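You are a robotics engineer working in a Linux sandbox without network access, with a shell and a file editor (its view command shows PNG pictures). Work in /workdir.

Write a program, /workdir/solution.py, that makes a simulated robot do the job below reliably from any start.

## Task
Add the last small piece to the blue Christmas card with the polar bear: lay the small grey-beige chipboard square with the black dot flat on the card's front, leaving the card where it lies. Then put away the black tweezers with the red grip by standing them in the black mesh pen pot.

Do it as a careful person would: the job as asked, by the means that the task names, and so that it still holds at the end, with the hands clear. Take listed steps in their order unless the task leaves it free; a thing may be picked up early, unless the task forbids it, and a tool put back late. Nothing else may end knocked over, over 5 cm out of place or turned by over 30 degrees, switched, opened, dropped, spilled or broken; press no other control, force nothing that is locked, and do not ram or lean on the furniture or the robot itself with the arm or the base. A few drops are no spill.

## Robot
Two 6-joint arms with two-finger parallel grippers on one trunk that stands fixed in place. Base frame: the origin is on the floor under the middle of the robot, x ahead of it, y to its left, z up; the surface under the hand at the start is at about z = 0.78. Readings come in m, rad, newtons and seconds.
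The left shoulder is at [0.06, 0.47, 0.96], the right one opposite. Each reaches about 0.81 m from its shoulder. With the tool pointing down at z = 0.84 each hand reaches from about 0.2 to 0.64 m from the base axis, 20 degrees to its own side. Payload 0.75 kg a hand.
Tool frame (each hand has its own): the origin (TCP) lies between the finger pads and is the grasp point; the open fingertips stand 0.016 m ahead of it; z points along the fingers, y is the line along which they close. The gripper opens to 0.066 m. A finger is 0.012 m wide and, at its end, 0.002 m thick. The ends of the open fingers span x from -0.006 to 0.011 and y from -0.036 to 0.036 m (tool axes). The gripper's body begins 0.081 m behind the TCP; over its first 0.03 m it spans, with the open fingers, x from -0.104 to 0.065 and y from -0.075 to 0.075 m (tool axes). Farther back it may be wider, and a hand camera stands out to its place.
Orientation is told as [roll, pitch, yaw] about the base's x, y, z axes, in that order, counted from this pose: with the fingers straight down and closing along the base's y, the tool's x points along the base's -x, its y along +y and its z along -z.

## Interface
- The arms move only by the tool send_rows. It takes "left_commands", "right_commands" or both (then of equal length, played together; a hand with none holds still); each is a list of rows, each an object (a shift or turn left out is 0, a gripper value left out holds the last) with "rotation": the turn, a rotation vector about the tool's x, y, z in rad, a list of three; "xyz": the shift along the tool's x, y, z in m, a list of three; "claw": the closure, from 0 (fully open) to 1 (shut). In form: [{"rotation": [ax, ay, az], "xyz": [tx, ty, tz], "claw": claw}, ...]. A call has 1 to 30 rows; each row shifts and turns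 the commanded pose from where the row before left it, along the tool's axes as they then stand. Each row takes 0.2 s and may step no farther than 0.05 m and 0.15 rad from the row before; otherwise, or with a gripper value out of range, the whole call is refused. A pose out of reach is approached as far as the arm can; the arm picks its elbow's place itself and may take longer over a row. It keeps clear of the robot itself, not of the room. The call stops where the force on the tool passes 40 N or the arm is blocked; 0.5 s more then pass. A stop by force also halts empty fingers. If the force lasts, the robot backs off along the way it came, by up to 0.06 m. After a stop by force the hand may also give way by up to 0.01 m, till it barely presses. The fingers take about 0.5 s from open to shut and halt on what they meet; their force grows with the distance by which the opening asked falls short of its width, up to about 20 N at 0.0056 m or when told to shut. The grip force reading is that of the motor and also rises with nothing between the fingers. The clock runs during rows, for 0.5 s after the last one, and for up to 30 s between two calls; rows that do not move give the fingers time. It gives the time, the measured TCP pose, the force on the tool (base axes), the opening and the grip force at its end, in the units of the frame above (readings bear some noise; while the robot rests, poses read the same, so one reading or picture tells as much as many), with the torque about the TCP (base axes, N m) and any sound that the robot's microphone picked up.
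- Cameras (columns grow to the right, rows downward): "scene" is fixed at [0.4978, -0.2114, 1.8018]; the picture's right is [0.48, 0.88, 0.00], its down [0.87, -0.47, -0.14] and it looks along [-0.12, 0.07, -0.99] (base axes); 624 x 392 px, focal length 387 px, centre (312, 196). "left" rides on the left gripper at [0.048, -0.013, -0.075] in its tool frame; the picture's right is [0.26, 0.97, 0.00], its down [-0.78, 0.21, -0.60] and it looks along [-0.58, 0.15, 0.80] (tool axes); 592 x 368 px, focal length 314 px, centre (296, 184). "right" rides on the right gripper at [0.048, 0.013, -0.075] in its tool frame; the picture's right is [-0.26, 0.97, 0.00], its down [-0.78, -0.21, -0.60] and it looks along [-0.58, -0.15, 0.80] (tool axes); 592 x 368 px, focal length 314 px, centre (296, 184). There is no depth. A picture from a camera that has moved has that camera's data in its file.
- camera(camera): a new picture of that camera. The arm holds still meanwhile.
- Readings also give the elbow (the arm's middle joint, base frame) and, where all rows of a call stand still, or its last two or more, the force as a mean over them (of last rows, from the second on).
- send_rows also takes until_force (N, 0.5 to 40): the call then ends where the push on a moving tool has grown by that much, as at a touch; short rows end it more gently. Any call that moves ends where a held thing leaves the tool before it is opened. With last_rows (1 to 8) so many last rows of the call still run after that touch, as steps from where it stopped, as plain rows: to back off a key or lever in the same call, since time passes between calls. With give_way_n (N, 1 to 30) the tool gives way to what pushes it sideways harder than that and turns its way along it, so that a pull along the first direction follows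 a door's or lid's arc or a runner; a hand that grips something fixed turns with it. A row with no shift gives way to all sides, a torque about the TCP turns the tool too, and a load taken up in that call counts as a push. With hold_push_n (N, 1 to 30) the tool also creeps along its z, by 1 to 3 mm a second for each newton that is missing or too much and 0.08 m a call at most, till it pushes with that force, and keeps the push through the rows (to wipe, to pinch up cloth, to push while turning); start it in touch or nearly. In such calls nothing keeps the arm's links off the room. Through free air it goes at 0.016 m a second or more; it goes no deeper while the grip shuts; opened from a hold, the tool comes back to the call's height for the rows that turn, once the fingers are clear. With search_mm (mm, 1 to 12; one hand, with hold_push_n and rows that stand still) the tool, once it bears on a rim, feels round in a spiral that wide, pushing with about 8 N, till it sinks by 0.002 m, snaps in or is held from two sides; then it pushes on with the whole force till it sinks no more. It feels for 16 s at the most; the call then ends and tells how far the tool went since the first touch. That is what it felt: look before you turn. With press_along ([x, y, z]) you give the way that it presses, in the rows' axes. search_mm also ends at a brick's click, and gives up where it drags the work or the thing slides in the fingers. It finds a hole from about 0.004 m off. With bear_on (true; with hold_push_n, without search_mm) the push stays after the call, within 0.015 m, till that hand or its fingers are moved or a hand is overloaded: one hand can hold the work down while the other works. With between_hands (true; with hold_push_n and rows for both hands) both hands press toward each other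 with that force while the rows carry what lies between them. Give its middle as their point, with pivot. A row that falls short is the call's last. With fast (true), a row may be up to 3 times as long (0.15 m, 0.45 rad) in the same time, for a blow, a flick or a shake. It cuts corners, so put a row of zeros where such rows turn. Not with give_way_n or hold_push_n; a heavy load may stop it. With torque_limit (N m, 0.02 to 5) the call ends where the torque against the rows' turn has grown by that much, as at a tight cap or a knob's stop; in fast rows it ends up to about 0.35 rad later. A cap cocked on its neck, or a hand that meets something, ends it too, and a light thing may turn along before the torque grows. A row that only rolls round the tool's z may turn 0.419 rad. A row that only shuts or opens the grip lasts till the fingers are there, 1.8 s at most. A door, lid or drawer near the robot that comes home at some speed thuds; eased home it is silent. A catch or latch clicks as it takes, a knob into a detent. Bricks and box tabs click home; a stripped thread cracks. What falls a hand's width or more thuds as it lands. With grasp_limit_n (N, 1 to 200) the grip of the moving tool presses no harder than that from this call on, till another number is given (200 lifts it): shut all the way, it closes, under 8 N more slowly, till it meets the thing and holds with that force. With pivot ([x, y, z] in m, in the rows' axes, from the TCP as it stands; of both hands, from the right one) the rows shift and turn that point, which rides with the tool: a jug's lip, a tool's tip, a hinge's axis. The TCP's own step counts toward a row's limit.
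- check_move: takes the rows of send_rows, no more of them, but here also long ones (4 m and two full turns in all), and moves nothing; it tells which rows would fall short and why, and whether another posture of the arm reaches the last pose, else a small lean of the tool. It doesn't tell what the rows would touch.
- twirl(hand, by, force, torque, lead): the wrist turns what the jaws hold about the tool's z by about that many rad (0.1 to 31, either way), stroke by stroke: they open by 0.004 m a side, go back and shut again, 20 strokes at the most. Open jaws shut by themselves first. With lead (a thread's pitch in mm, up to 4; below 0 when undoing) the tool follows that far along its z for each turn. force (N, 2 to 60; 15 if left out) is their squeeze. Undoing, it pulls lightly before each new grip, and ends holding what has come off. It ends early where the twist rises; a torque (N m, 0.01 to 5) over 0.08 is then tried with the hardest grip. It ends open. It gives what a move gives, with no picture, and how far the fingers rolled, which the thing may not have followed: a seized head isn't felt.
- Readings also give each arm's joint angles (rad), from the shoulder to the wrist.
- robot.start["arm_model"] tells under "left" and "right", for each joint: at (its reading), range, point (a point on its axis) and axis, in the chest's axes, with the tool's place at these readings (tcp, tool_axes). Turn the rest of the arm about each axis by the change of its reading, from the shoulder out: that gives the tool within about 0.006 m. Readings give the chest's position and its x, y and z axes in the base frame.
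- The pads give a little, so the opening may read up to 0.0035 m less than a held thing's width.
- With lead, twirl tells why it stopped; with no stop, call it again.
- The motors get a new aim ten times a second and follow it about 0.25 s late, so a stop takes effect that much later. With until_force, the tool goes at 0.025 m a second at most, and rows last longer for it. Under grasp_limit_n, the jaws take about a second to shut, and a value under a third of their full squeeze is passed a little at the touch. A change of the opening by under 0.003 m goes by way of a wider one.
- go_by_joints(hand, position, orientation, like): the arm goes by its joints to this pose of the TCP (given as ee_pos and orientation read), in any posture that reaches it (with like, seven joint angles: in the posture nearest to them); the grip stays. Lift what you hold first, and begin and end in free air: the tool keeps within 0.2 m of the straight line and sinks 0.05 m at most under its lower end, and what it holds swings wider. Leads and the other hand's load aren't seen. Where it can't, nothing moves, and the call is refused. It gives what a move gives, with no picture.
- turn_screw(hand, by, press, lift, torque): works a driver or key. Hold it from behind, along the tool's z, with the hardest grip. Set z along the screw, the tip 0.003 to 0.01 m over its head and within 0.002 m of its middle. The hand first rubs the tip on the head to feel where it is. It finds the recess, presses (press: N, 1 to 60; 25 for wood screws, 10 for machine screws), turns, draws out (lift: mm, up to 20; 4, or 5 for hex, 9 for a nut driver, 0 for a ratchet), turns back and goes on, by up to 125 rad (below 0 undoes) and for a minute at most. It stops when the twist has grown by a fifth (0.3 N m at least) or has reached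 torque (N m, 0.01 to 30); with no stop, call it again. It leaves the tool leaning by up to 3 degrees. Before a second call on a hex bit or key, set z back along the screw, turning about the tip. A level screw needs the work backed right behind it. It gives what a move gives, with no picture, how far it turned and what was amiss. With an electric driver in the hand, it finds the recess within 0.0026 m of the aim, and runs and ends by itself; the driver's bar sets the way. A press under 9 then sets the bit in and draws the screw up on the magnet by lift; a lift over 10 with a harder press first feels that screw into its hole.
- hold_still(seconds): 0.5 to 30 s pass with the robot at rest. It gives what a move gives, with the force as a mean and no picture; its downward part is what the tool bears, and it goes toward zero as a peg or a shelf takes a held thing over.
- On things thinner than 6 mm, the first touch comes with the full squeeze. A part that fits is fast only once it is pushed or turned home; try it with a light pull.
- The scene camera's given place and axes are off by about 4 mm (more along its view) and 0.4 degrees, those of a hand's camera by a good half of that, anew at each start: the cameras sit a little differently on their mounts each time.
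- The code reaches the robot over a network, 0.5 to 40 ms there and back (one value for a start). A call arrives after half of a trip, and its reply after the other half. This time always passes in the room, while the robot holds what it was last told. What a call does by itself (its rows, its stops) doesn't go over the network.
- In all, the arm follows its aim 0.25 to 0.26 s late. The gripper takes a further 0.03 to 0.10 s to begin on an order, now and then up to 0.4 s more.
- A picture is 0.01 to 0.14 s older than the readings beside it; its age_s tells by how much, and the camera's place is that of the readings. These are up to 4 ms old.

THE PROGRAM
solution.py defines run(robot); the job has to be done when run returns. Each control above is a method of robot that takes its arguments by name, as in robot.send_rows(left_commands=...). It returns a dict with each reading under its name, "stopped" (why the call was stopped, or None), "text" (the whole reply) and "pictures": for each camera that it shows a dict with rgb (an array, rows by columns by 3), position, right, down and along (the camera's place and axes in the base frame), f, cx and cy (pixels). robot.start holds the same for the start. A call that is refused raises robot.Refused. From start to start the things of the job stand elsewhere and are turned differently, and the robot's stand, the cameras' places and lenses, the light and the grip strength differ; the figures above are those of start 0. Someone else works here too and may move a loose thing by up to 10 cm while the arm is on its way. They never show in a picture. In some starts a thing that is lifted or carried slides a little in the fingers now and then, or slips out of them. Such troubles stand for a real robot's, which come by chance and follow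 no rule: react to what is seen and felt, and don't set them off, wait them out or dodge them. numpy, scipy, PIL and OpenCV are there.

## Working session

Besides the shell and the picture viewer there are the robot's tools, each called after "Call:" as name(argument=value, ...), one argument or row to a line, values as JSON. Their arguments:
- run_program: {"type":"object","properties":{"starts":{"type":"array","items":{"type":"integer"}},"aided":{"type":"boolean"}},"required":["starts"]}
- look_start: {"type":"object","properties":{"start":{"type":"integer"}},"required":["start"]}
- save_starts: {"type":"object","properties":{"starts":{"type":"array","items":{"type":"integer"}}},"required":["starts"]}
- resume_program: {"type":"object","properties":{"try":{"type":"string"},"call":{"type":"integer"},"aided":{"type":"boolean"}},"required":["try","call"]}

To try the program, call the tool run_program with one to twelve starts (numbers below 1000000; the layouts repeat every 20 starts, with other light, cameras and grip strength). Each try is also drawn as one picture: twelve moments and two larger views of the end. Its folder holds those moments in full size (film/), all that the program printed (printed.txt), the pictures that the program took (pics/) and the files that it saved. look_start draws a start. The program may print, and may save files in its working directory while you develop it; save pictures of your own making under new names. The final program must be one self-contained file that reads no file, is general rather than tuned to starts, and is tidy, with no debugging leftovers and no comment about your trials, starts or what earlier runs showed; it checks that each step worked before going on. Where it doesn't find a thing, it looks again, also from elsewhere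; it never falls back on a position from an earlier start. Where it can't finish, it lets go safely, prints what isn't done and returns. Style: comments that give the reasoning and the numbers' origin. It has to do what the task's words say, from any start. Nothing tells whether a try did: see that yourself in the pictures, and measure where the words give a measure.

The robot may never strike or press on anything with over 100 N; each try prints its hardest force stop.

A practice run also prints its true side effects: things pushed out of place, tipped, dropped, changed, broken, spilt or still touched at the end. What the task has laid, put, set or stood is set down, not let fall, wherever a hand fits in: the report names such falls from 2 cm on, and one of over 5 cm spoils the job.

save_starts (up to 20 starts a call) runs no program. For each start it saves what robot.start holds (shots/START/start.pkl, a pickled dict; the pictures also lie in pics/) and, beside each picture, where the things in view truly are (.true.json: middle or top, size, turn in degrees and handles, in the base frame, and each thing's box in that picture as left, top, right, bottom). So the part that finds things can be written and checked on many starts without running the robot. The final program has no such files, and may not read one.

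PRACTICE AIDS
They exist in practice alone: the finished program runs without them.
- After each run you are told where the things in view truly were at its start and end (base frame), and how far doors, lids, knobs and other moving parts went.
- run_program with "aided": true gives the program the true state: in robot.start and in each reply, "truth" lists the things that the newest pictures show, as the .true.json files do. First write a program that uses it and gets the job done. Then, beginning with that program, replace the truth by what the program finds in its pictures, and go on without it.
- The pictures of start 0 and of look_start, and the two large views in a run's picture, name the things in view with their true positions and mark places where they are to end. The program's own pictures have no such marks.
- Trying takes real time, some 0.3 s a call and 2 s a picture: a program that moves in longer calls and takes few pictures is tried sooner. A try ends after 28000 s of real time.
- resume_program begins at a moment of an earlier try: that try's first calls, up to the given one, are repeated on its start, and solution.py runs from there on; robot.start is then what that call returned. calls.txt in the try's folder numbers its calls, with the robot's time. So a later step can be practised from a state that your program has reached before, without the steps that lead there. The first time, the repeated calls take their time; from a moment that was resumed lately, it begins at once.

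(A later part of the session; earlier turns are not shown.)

```bash
cd /workdir && sed -n 1,290p src/d_job.py
```

```text
# ---------------------------------------------------------------- choosing poses

# How a thing is taken: at what spots, in the order of trying (how far ahead of its middle, and with
# what opening), how far above the surface, with what squeezes one after the other (N), and the
# widths that tell that it is held. The views are where the hand looks from, from the grasp pose in
# tool axes: far enough apart to level it by.
Grasp = namedtuple("Grasp", "name finder spots height forces widths views")
# 7 mm to spare on each side of the board, and a squeeze light enough not to buckle it.
# It is 33 mm across at the least and 49 mm from corner to corner.
SQUARE = Grasp("the square", find_square, [[0, 0.05], [0.008, 0.046], [-0.008, 0.046], [0, 0.046]],
               0.0, [10], (0.029, 0.052), np.array([[0.03, 0, -0.10], [0, 0, -0.055]]))
# The tweezers lie among other things: the fingers open only 5 mm wider a side than the handle,
# pass over bits of paper as they shut, slowly at first, and keep farther back while wide open.
# The handle is 15 mm wide at the pad and narrows both ways; on edge it is half that.
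TWEEZERS = Grasp("the tweezers", find_tweezers,
                 [[0, 0.025], [0.009, 0.0219], [0.014, 0.0188], [0.022, 0.0188], [-0.02, 0.0188], [0, 0.025]],
                 0.0007, [4, 8], (0.004, 0.0175), np.array([[0.04, 0, -0.13], [0.025, 0, -0.075]]))
# The handle's thin end rolls over in the grip: good to pull the tweezers by, but not to carry them.
TAIL = [-0.042, 0.02]

HOVER = UP * 0.013                      # of the fingertips: just over whatever lies flat on the table
CARRY_HEIGHT = 0.018                    # of the square: over the card's bow, yet hardly a fall
HALFWAY = UP * 0.032                    # from the tweezers' stand to where the fingertips are over the rim
OVER_POT = UP * (POT_HEIGHT + 0.015)    # and to where the points clear the rim by 25 mm
TURNS = np.arange(0, 360, 15) * DEG
ASKEW = np.abs(wrapped(TURNS, 90 * DEG))


def touching(place, axes, opening=0.0):
    """The TCP's position when the fingertips stand on a level surface, either side of this place."""
    corners = np.array([TIP_NEAR, TIP_FAR]) @ axes.T
    # An upright finger stands on its whole end, a leaning one on its lower corner.
    weights = np.exp(-corners[:, 2] / 0.003)
    # The finger's outer side stands out 2 mm beyond its inner face, and is as much wider.
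    lowest = corners[:, 2].min() - abs(axes[2, 1]) * opening / 2 - 0.002 * np.abs(axes[2, :2]).sum()
    return place - np.r_[weights @ corners[:, :2] / weights.sum(), lowest]


def backed_off(position, axes):
    """The place back along the fingers from which the hand is clear of everything on the table."""
    return position + axes[:, 2] * max(0.0, SAFE_Z - position[2]) / axes[2, 2]


def hand_points(position, axes, opening):
    """Points on the fingers' edges and on the front of the gripper's body, whose size is given."""
    body = np.mgrid[-0.104:0.065:8j, -0.075:0.075:7j, -0.081:-0.081:1j].reshape(3, -1).T
    back = np.linspace(0, 0.1, 26)[:, None]
    # The fingers' far side, which the camera cannot see, is taken to flare like the near one.
    edges = np.vstack([TIP_NEAR + back * EDGE_NEAR, TIP_FAR + back * [EDGE_FAR[0], *EDGE_NEAR[1:]]])
    return position + np.vstack([body] + [on_finger(edges, side, opening) for side in (-1, 1)]) @ axes.T


def clearance(points, pot):
    """The gap between the pot's wall and the nearest of these points."""
    if pot is None:
        return np.inf
    gaps = [abs(level_distance(points, pot.place) - POT_RADIUS), points[:, 2] - pot.place[2] - POT_HEIGHT]
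    return np.hypot(*np.maximum(gaps, 0)).min()


def strain(arm, position, axes, offsets, pot=None):
    """The cost of a pose: it grows as the elbow straightens and the wrist rolls.

    It is infinite if the pose, or one at these offsets from it, is out of reach or near the pot.
    The last 2 cm of reach (the elbow under 0.72) and the last degrees at either end of the wrist's
    bend cost much, since the errors of the readings may use them up.
    """
    for offset in np.vstack([heading(arm.bearing(position)) * 0.004, offsets]):
        if (not arm.reaches(position + offset, axes)
                or clearance(hand_points(position + offset, axes, FULL_OPENING), pot) < 0.01):
            return np.inf
    joints = arm.joints_for(position, axes)
    stretch = np.maximum([0.9, 0.72] - joints[ELBOW], 0) @ [0.6, 2.0]
    cramp = 8 * max(*[13 * DEG, 7 * DEG] - np.abs(arm.model.limits[WRIST] - joints[WRIST]), 0)
    return stretch + cramp + 0.15 * abs(joints[3]) + 0.1 * joints[5] ** 2


def opening_for(spot, skew):
    """Set askew to a thing's sides, a fingertip (2 cm long at the thing's top) needs more room."""
    return min(spot[1] + 0.02 * abs(np.tan(wrapped(skew, 90 * DEG))), FULL_OPENING - 0.004)


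def easiest_yaw(arm, thing, pitch, pot, costs=ASKEW):
    """The cost and the hand's yaw for holding the square here, given each turn's own cost."""
    def cost(turn):
        axes = hand_axes(thing.yaw + turn, pitch)
        position = touching(thing.place, axes)
        # A stretched arm cannot carry the square on a level.
        stretched = arm.joints_for(position, axes)[ELBOW] < STRETCHED + 0.06
        return 0.6 * stretched + strain(arm, position, axes, axes @ SQUARE.views[0], pot)
    return min((own + cost(turn), thing.yaw + turn) for turn, own in zip(TURNS, costs))


def grip_costs(scene, square):
    """The cost of gripping the square at each turn from its sides.

    Where it lies across the card's edge, it is better taken askew, even by two corners, than with
    only one fingertip standing on the card: the other would pass over the 2 mm thick board.
    """
    # A fingertip is 12 mm wide, and comes down within 3 mm of its aim.
    tip = np.mgrid[-0.008:0.008:7j, -0.003:0.004:4j, 0:1].reshape(3, -1).T
    tips = [on_finger(tip, 1, opening_for(SQUARE.spots[0], turn)) @ rotation(-UP * turn) for turn in TURNS]
    on_wood = is_wood(scene.at(on_thing(square, tips))).mean(1)
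    # Grain and shadows alone make the two sides differ by up to a fifth.
    return 2 * ASKEW + 5 * np.maximum(np.abs(on_wood - np.roll(on_wood, len(TURNS) // 2)) - 0.2, 0)


def plan_square(arms, square, costs, goal, pot):
    """The arm, yaw and pitch for taking the square so that it can be laid at the goal; or None.

    The hand may lean to reach farther, by the same angle at both ends so that the square stays flat.
    """
    best, plan = np.inf, None
    for pitch, arm in product(np.array([0, 10, 20, 28, 35]) * DEG, arms):
        cost, yaw = easiest_yaw(arm, square, pitch, pot, costs)
        if pitch + cost < best:
            cost += pitch + easiest_yaw(arm, goal, pitch, pot)[0]
            if cost < best:
                best, plan = cost, (arm, yaw, pitch)
    return plan


def goal_on(card):
    return Thing(on_thing(card, LAY_PLACE + UP * CARD_TOP), card.yaw)


def handover_place(scene):
    """A patch of bare wood midway between the arms, where one can lay the square for the other."""
    points, tones = scene.plan(TABLE_Z, 0.004, (0.38, 0.0), 0.14)
    room = cv2.distanceTransform(np.pad(np.uint8(is_wood(tones)), 1), cv2.DIST_L2, 3)[1:-1, 1:-1] * 0.004
    if room.max() < 0.04:
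        raise Setback("no arm reaches both the square and the card")
    return Thing(points[peak((room >= 0.04) - np.abs(points[..., 1]))], 0.0)


def plan_tweezers(arms, ways, pot):
    """The arm, the way round, the spot and the hand's axes for the tweezers; rather the first way.

    The more the fingers lean along the tweezers, the less the hand has to swing to stand them
    up; at 45 degrees its camera is only 15 mm over the table. To reach far and to keep off what
    lies beyond, the hand also rolls and yaws outward. The roll is small, or the outer finger
    would pass over the 9 mm high handle; the yaw just turns the tweezers as the grip shuts.
    """
    options = []
    angles = np.array(list(product(range(42, 9, -8), range(-16, 17, 4), range(-44, 45, 4)))) * DEG
    for arm, way, (pitch, roll, skew) in product(arms, ways, angles):
        outward = np.sin(arm.bearing(way.place) - way.yaw)
        cost = 10 * (skew - 5 * DEG * outward) ** 2 + 15 * (roll - 10 * DEG * outward) ** 2 - 2 * pitch
        cost += (way is not ways[0]) + 5 * level_distance(pot.place, arm.shoulder)
        for spot, extra in ((TWEEZERS.spots[0], 0.0), (TAIL, 0.6)):
            options.append((cost + extra, arm, way, spot, (way.yaw + skew, pitch, roll)))
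    best, plan = np.inf, None
    for cost, arm, way, spot, turns in sorted(options, key=lambda option: option[0]):
        if cost >= best:
            break
        axes = hand_axes(*turns)
        cost += strain(arm, stand_at(spot, way, axes), axes, TWEEZERS.views @ axes.T, pot)
        if cost < best:
            best, plan = cost, (arm, way, spot, axes)
    if plan is None:
        raise Setback("no hand can get at the tweezers")
    return plan


def plan_standing(arm, ends, pot):
    """The hand's axes, and its offset from the pot's foot, for standing the tweezers in the pot.

    Their two ends are given in tool axes. They lean away from the hand, toward the side of the rim
    that they will rest on. The flaring fingers go as deep as they fit with 4 mm to spare, about
    3 cm, which brings the points to 1 cm from the pot's floor.
    """
    tail, points = ends
    along = (points - tail) / np.linalg.norm(points - tail)
    axes = Rotation.align_vectors(hand_axes(0.0, 22 * DEG).T[[2, 1]], [along, [0, 1, 0]], [1000, 1])[0]
    axes = axes.as_matrix()
    # The tweezers' back, which faces the rim, is 4 mm from their middle line.
    back = np.linspace(tail, points, 25) @ axes.T - [0.004, 0, 0]
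    parts = pot.place + np.vstack([hand_points(0, axes, 0.021), back])
    spots = np.mgrid[-0.02:0.021:0.001, 0:1, 0.005:0.042:0.002].reshape(3, -1).T + UP * POT_FLOOR
    inside = max(spots - axes @ points,
                 key=lambda offset: min(clearance(parts + offset, pot), 0.004) - 0.02 * offset[2])

    # The hand passes within 7 cm round the pot; 1 cm more allows for an error in the pot's place.
    farthest = OVER_POT + 0.01 * UP + 0.08 * heading(arm.bearing(pot.place))

    def cost(turn):
        # The hand rather stays on the side of the pot that it comes from.
        detour = abs(wrapped(hand_yaw(turn @ axes) - direction(arm.pose[0] - pot.place)))
        return 0.3 * detour + strain(arm, pot.place + turn @ inside, turn @ axes, farthest)

    turn = min(rotation(TURNS[:, None] * UP), key=cost)
    if cost(turn) == np.inf:
        raise Setback("the pot is out of reach")
    return turn @ axes, turn @ inside


# ---------------------------------------------------------------- taking hold

def found_again(grasp, view, thing, within):
    seen = grasp.finder(view, thing)
    if seen is None or level_distance(seen.place, thing.place) > within:
        raise Setback(f"the hand does not see {grasp.name} at the same place as before")
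    return seen


def close_in(arm, grasp, thing, axes):
    """Come up to a thing, and level the hand by two views on the way. Gives the thing's place then."""
    far, near = touching(grasp.views @ axes.T, axes, grasp.spots[0][1])
    arm.move(backed_off(thing.place + far, axes), axes, within=0.02)
    arm.move(thing.place + far, axes)
    first = arm.look()
    # In these slanting views a tilt of 6 degrees shifts a thing by 4 cm.
    thing = found_again(grasp, first, thing, 0.06)
    arm.move(thing.place + near, axes)
    second = arm.look()
    place = found_again(grasp, second, thing, 0.02).place
    levelled = arm.level(first, second, (thing.place, place))
    thing = thing._replace(place=levelled.on_level(second.project(place), place[2]))
    return found_again(grasp, levelled, thing, 0.02)


def stand_at(spot, thing, axes):
    """The TCP's position with the fingertips on the surface, either side of a spot on a thing."""
    skew = wrapped(hand_yaw(axes) - thing.yaw, 90 * DEG)
    return touching(thing.place + spot[0] * heading(hand_yaw(axes) - skew), axes, opening_for(spot, skew))


def straddle(arm, grasp, thing, axes, spot):
    """Stand the fingertips either side of a spot on a thing.

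    Gives the thing's place then, and whether the fingertips have got down to the surface.
    """
    def in_place(lengthwise, crosswise):
        miss = (arm.pose[0] - stand_at(spot, thing, axes)) @ rotation(UP * hand_yaw(axes))
        return abs(miss[0]) < lengthwise and abs(miss[1]) < crosswise

    def seen_anew():
        return thing._replace(place=found_again(grasp, arm.look(), thing, 0.022).place)

    arm.set_opening(opening_for(spot, hand_yaw(axes) - thing.yaw))
    for _ in range(3):
        for _ in range(3):
            arm.move(stand_at(spot, thing, axes) + HOVER, axes, speed=0.08, within=0.002)
            thing = seen_anew()
            if in_place(0.003, 0.0015):
                break
        early = arm.touch_down(stand_at(spot, thing, axes), axes, 0.003)
        # The pictures give the height to 3 mm, so beyond that a finger has met something that lies
        # alongside; unless it is so at every spot.
        if early > 0.004 and spot is not grasp.spots[-1]:
            return thing, False
        # The touch tells the hand's height better than the pictures did, and so the thing's place.
        arm.rise -= early
        with suppress(Setback):     # the fingers may hide it by now
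            thing = seen_anew()
        if in_place(0.0065, 0.0035):
            break
    return thing, True


def check_held(arm, grasp):
    if not grasp.widths[0] < arm.opening < grasp.widths[1]:
        raise Setback(f"the fingers are {arm.opening * 1000:.0f} mm apart and do not hold {grasp.name}")


# ---------------------------------------------------------------- the job

ATTEMPTS = 8    # at each step: enough for several slips and a moved thing


def square_has_left(scene):
    """Whether the square shows so far from the card's middle that it may hang over an edge."""
    square, card = find_square(scene), find_card(scene)
    return bool(square and card and level_distance(square.place, card.place) > min(CARD_HALF - SQUARE_HALF))


class Job:
    """The two steps, with what they share: the arms, the fixed camera and the pot's last place."""

    def __init__(self, robot):
        self.robot = robot
        self.arms = [Arm(robot, "left"), Arm(robot, "right")]
        self.wood = wood_tone(robot.start["pictures"]["scene"])
        self.pot = None
        self.taken_from = {}    # for an arm that has gripped something: its read pose there

    # ---- finding
```

```bash
cd /workdir && sed -n 290,560p src/d_job.py; cat src/z_dev.py
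```

```text
    def scene(self):
        return View(self.robot.camera(camera="scene")["pictures"]["scene"], self.wood)

    def find(self, finder, name, scene):
        """Find a thing in the fixed camera's picture, or else look round with each hand."""
        thing = finder(scene) or finder(self.scene())
        for arm in self.arms:
            for inward in (20 * DEG, 55 * DEG):
                if thing is None:
                    yaw = -inward * np.sign(arm.shoulder[1])
                    arm.move(arm.shoulder + heading(yaw) * 0.36 + UP * 0.05, hand_axes(yaw), within=0.02)
                    thing = finder(arm.look())
            self.park(arm)
        if thing is None:
            raise Setback(f"no camera shows {name}")
        return thing

    # ---- handling

    def park(self, arm):
        """Draw the hand back along its fingers and rest it where it hides none of the work."""
        position, axes = arm.pose
        rest = arm.shoulder + [0.19, 0.05 * np.sign(arm.shoulder[1]), 0.14]
        if position[2] < SAFE_Z - 0.01:
            arm.move(backed_off(position, axes), axes, within=0.02)
        arm.forget_level()
        if np.linalg.norm(position - rest) > 0.03:
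            arm.move(rest, hand_axes(0.0), within=0.02)

    def take(self, arm, grasp, thing, axes):
        """Grip a thing that the hand has come up to. Gives where it lies between the fingers."""
        widest = grasp.widths[1]
        for spot in grasp.spots:
            thing, is_down = straddle(arm, grasp, thing, axes, spot)
            if is_down:
                arm.lift_off(grasp.height)
                self.taken_from[arm] = arm.read_pose
                for force in grasp.forces:
                    arm.grip(force)
                if arm.opening < widest:
                    check_held(arm, grasp)
                    return Thing(thing.place, hand_yaw(axes))
                # Something else is between the fingers too; without it they will shut clearly farther.
                widest = np.clip(arm.opening - 0.007, 0.7 * grasp.widths[1], widest)
                arm.set_opening(arm.opening + 0.005)
                del self.taken_from[arm]
            arm.shift(HOVER, speed=0.05)
        raise Setback(f"something lies too close beside {grasp.name}")

    def carry(self, arm, position, axes, speed=0.12):
        """Take what the hand holds straight to a pose, or over the pot if that is in the way."""
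        start, start_axes = arm.pose
        turn = rotation_vector(axes @ start_axes.T)
        way = [(start + (position - start) * share, rotation(turn * share) @ start_axes)
               for share in np.linspace(0, 1, 25)]
        if min(clearance(hand_points(*pose, arm.opening), self.pot) for pose in way) < 0.01:
            for point, point_axes in (way[0], way[-1]):
                arm.move(backed_off(point, point_axes), point_axes, speed, within=0.02)
        arm.move(position, axes, speed)

    def set_down(self, arm, position, axes):
        """Feel for the surface, ease off so that the opening fingers drag nothing, and let go."""
        arm.move(position + UP * 0.007, axes, speed=0.05)
        arm.touch_down(position, axes, 0.0025)
        arm.shift(UP * 0.001, speed=0.02)
        arm.set_opening(arm.opening + 0.009)
        del self.taken_from[arm]
        arm.shift(UP * 0.015, speed=0.05)

    def clear_hands(self):
        """Put back whatever a hand still holds, and park both arms with open fingers."""
        for arm in self.arms:
            if arm in self.taken_from and arm.grip(*SQUARE.forces) > TWEEZERS.widths[0]:
                position, axes = self.taken_from[arm]
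                arm.forget_level()
                if self.pot and level_distance(arm.pose[0], self.pot.place) < POT_RADIUS:
                    arm.move(np.r_[arm.pose[0][:2], SAFE_Z + 0.05], arm.pose[1], within=0.02)
                if arm.pose[0][2] > position[2] + 2 * CARRY_HEIGHT:
                    arm.move(backed_off(position, axes), axes, within=0.02)
                self.carry(arm, position + UP * CARRY_HEIGHT, axes)
                self.set_down(arm, position, axes)
            self.taken_from.pop(arm, None)
            if arm.opening < 0.016:
                # Nearly shut fingers may have a thing hooked between them: straight up frees it.
                arm.set_opening(0.02)
                arm.shift(UP * 0.003, speed=0.03)
                arm.set_opening(0.032)
                arm.shift(UP * 0.025, speed=0.03)
            self.park(arm)
            if arm.opening < 0.06:
                arm.set_opening(FULL_OPENING)

    # ---- the two steps

    def place_square(self):
        """Take the square by two edges, lay it on the card beside the bow, and see that it lies there."""
        scene = self.scene()
        square = self.find(find_square, SQUARE.name, scene)
        card = self.find(find_card, "the card", scene)
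        self.pot = find_pot(scene)
        costs = grip_costs(scene, square)
        plan = plan_square(self.arms, square, costs, goal_on(card), self.pot)
        goal = goal_on(card) if plan else handover_place(scene)
        arm, yaw, pitch = plan or plan_square(self.arms, square, costs, goal, self.pot) or (None,) * 3
        if arm is None:
            raise Setback("the square is out of reach")
        seen = close_in(arm, SQUARE, square, hand_axes(yaw, pitch))
        # The hand's camera tells the square's turn far better; the hand keeps near its plan.
        costs = grip_costs(scene, Thing(square.place, seen.yaw)) + np.abs(wrapped(seen.yaw + TURNS - yaw))
        self.take(arm, SQUARE, seen, hand_axes(easiest_yaw(arm, seen, pitch, self.pot, costs)[1], pitch))
        arm.shift(UP * (CARRY_HEIGHT + CARD_TOP), speed=0.05)
        for _ in range(4):
            check_held(arm, SQUARE)
            axes = hand_axes(easiest_yaw(arm, goal, pitch, self.pot)[1], pitch)
            self.carry(arm, touching(goal.place, axes) + UP * CARRY_HEIGHT, axes)
            if plan is None:
                self.set_down(arm, touching(goal.place, axes), axes)
                raise Setback("the square has to change hands")
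            seen = find_card(arm.look(), card)
            if seen is None:
                raise Setback("the card is no longer under the hand")
            card, before, goal = seen, goal, goal_on(seen)
            # If the card has been moved, the hand looks again from over its new place.
            if level_distance(goal.place, before.place) < 0.015:
                break
        else:
            raise Setback("the card shows at another place each time")
        check_held(arm, SQUARE)
        self.set_down(arm, touching(goal.place, axes), axes)
        arm.set_opening(FULL_OPENING)
        arm.move(touching(goal.place, axes) + axes @ SQUARE.views[0], axes)
        view = arm.look()
        square, card = find_square(view, goal), find_card(view, card)
        # Within 15 mm of its place, the square is wholly on the card however it is turned.
        if not (square and card and level_distance(square.place, goal_on(card).place) < 0.015):
            raise Setback("the square does not lie at its place on the card")

    def pull_nearer(self, arm, tweezers, axes):
        """Pull the tweezers by their tail, back along their own line till the pad lies where the tail did."""
        position = stand_at(TAIL, tweezers, axes)
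        arm.set_opening(opening_for(TAIL, hand_yaw(axes) - tweezers.yaw))
        arm.move(position + HOVER, axes, speed=0.08)
        arm.touch_down(position, axes, 0.003)
        self.taken_from[arm] = arm.read_pose
        arm.grip(2 * max(TWEEZERS.forces))      # their weight has a long lever here
        self.set_down(arm, position + TAIL[0] * heading(tweezers.yaw), axes)

    def draw_out(self, arm, yaw):
        """Lift the tweezers, which lay at this yaw, out from between the things on either side.

        Swinging the hand upright about its wrist takes them back along their own line and tips
        them up. The wrist rises by the 9 cm that their points would sink in that swing.
        """
        arm.shift(UP * CARRY_HEIGHT, speed=0.08, within=0.02)
        check_held(arm, TWEEZERS)
        position, axes = arm.pose
        shares = np.linspace(0, 1, 16)[:, None]
        swings = rotation(shares * heading(yaw + np.pi / 2) * 42 * DEG)
        wrists = arm.wrist + shares * (UP * 0.09 - heading(arm.bearing(arm.wrist)) * 0.003)
        way = wrists + swings @ (position - arm.wrist)
        path = np.array(list(map(arm.joints_for, way, swings @ axes)))
        # The gripper's body stands out 0.13 m from the TCP, and must not swing low by the pot.
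        if level_distance(way, self.pot.place).min() > 0.18 and arm.model.allows(path[1:]):
            arm.follow(arm.model.in_turns(path))
        else:
            arm.move(backed_off(position, axes), axes, speed=0.12, within=0.02)
        arm.forget_level()

    def sight_pot(self, arm, reach):
        """Look for the pot from the hand; tells whether it is within the 25 mm that two cameras differ by."""
        seen, before = find_rim(arm.look(), self.pot, reach), self.pot
        self.pot = seen or before
        return bool(seen and level_distance(seen.place, before.place) < 0.025)

    def enter_pot(self, arm, ends):
        """Sight the pot from above, dip the tweezers in halfway, and sight it again from there.

        Gives the plan for standing them in it where it is now.
        """
        for _ in range(5):
            axes, inside = plan_standing(arm, ends, self.pot)
            # From 15 mm ahead, the rim shows midway between the fingers and the picture's edge.
            above = self.pot.place + inside + OVER_POT + 0.015 * heading(hand_yaw(axes))
            # The hand has its full height before the tweezers come within 3 cm of the pot.
            arm.move(above, axes, within=0.015, via=above + 0.07 * heading(direction(arm.pose[0] - above)))
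            if not self.sight_pot(arm, 0.12):
                # From here the picture takes in the 10 cm by which the pot may have been moved.
                yaw = arm.bearing(self.pot.place)
                arm.move(self.pot.place + 0.27 * UP - 0.04 * heading(yaw), hand_axes(yaw), within=0.015)
                self.sight_pot(arm, 0.14)
                continue
            check_held(arm, TWEEZERS)
            low = self.pot.place + inside
            arm.move(low + HALFWAY, axes, speed=0.12, within=0.01, via=low + OVER_POT)
            if self.sight_pot(arm, 0.03):
                return axes, inside
            arm.move(low + OVER_POT, axes, within=0.015)
        raise Setback("the hand does not see the pot")

    def leave_in_pot(self, arm, axes, inside):
        """Lower the tweezers onto the pot's floor, let go of them, and see that they stay there."""
        del self.taken_from[arm]
        low = self.pot.place + inside
        arm.move(low, axes, speed=0.07, within=0.012)
        arm.set_opening(arm.opening + 0.007)
        arm.move(low + OVER_POT, axes, speed=0.06, within=0.02)
        arm.set_opening(FULL_OPENING)
        # The pad faces ahead. Edge on it hardly shows; then the hand looks again from the side.
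        for aside in (0.0, 0.05 * np.sign((arm.shoulder - low) @ axes[:, 1])):
            arm.move(low + OVER_POT + 0.03 * heading(hand_yaw(axes)) + aside * axes[:, 1], axes, within=0.02)
            view = arm.look()
            if shows_in_pot(view, find_rim(view, self.pot, 0.03) or self.pot):
                return
        raise Setback("the hand does not see the tweezers in the pot")

    def stow_tweezers(self):
        """Take the tweezers by their pad, swing them upright and stand them in the pot."""
        scene = self.scene()
        self.pot = self.find(find_pot, "the pot", scene)
        if shows_in_pot(scene, self.pot):
            return
        if square_has_left(scene):
            self.place_square()
            raise Setback("the square had left its place and is laid anew")
        tweezers = self.find(find_tweezers, TWEEZERS.name, scene)
        turned = Thing(on_thing(tweezers, [2 * PAD[0], 0, 0]), tweezers.yaw + np.pi, tweezers.on_edge)
        arm, tweezers, _, axes = plan_tweezers(self.arms, [tweezers, turned], self.pot)
        tweezers = close_in(arm, TWEEZERS, tweezers, axes)
        _, _, spot, axes = plan_tweezers([arm], [tweezers], self.pot)
        if spot is TAIL:
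            self.pull_nearer(arm, tweezers, axes)
            raise Setback("the tweezers had to be pulled nearer first")
        held = self.take(arm, TWEEZERS, tweezers, axes)
        position, axes = arm.pose
        ends = (on_thing(held, ENDS) - position) @ axes
        self.draw_out(arm, tweezers.yaw)
        self.leave_in_pot(arm, *self.enter_pot(arm, ends))

    def attempt(self, step):
        """Try a step until it works, each time from a new look at the table. Tells whether it did."""
        for _ in range(ATTEMPTS):
            try:
                step()
                return True
            except (Setback, self.robot.Refused) as why:
                print("Setback:", why)
            finally:
                self.tidy_up()
        return False

    def tidy_up(self):
        """Clear the hands; a slip on the way ends a move, and the clearing then goes on from there."""
        for _ in range(ATTEMPTS):
            with suppress(Setback, self.robot.Refused):
                return self.clear_hands()


def run(robot):
    job = Job(robot)
    job.tidy_up()
    if not job.attempt(job.place_square):
        print("Not done: the square is not on the card, and the tweezers are not put away.")
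        return
    if not job.attempt(job.stow_tweezers):
        print("Not done: the tweezers are not seen in the pot.")
    if square_has_left(job.scene()) and not job.attempt(job.place_square):
        print("Not done: the square has left its place on the card.")


# ================================================================ DEV ONLY
import pickle, time as _time, traceback
np.set_printoptions(suppress=True, linewidth=200, precision=4)
LOG = []
import builtins
_TR = []
def print(*a):
    line = " ".join(str(x) for x in a); _TR.append(line)
    if not line.startswith(("#", "  ", "--", "ends", "chipb", "tweez", "pen p")) and line: builtins.print(line[:600] if "Trace" in line else line[:130])
def _truth(r):
    o = []
    for t in r.get("truth", []):
        if t["name"] in ("chipboard square", "tweezers", "pen pot", "card front"):
            k = (tuple(t["centre"]), t.get("yaw"), t.get("tilt"), t.get("now"))
            if _truth.last.get(t["name"]) != k:
                o.append(f"{t['name'][:8]}{list(k[0])} y{k[1]} t{k[2]}" + (f" now{k[3]}" if k[3] else ""))
            _truth.last[t["name"]] = k
    return " ".join(o)
_truth.last = {}
class _Spy:
    def __init__(s, robot):
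        s.r = robot; s.start = robot.start; s.Refused = robot.Refused; s.n = 0
        LOG.append(dict(tag="start", r=robot.start)); s.last = robot.start
    def __getattr__(s, name):
        def call(**kw):
            r = getattr(s.r, name)(**kw); s.n += 1
            if name != "camera": s.last = r
            LOG.append(dict(tag="pic" if name == "camera" else name, r=r, kw=kw, cam=kw.get("camera"), last=s.last, n=s.n))
            return r
        return call
def _wrap(name):
    f = getattr(Arm, name)
    def g(self, *a, **k):
        n0 = self.robot.n; res = "!"
        try:
            res = f(self, *a, **k); return res
        finally:
            p, R = self.pose; o = ""
            if name in ("move", "touch_down"):
                o = f"to {np.round(a[0], 4)} err {((p - a[0]) * 1e3).round(1)} deg {(rotation_vector(R @ a[1].T) / DEG).round(1)} F {self.reply[self.side + '_ft_force']}"
            if name == "level": o = f"twist {(rotation_vector(self.twist) / DEG).round(1)} rise {self.rise * 1e3:.1f}"
            if name == "look":
                LOG[-1].update(twist=self.twist, rise=self.rise, mount=self.mount)
            print(f"#{self.robot.n}({self.robot.n - n0}) t{self.reply['time_s']} {self.side[0]} {name} {o} w{self.opening * 1e3:.1f}/{self.reply[self.side + '_grasp_force']}",
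                  "!" if isinstance(res, str) else "", _truth(LOG[-1]["r"]))
    setattr(Arm, name, g)
for _n in ("move", "touch_down", "grip", "level", "look", "set_opening"): _wrap(_n)
def _wrapf(name):
    f = globals()[name]
    def g(*a, **k):
        r = f(*a, **k)
        print("   ", name, None if r is None else f"{(r.place * 1e3).round(1)} y{r.yaw / DEG:.1f}" if isinstance(r, Thing) else r)
        return r
    globals()[name] = g
for _n in ("find_square", "find_card", "find_pot", "find_rim", "find_tweezers", "shows_in_pot"): _wrapf(_n)
SQUARE = SQUARE._replace(finder=find_square); TWEEZERS = TWEEZERS._replace(finder=find_tweezers)
def trace(arm, tag):
    print("--", tag); arm.look()
_run = run
def run(robot):
    print(_truth(robot.start))
    spy = _Spy(robot)
    try: _run(spy); spy.camera(camera="scene"); print("# end", _truth(LOG[-1]["r"]))
    except Exception: print("Trace", traceback.format_exc()[-550:])
    finally: pickle.dump(LOG, open("log.pkl", "wb")); open("trace.txt", "w").write("\n".join(_TR) + "\n")
```

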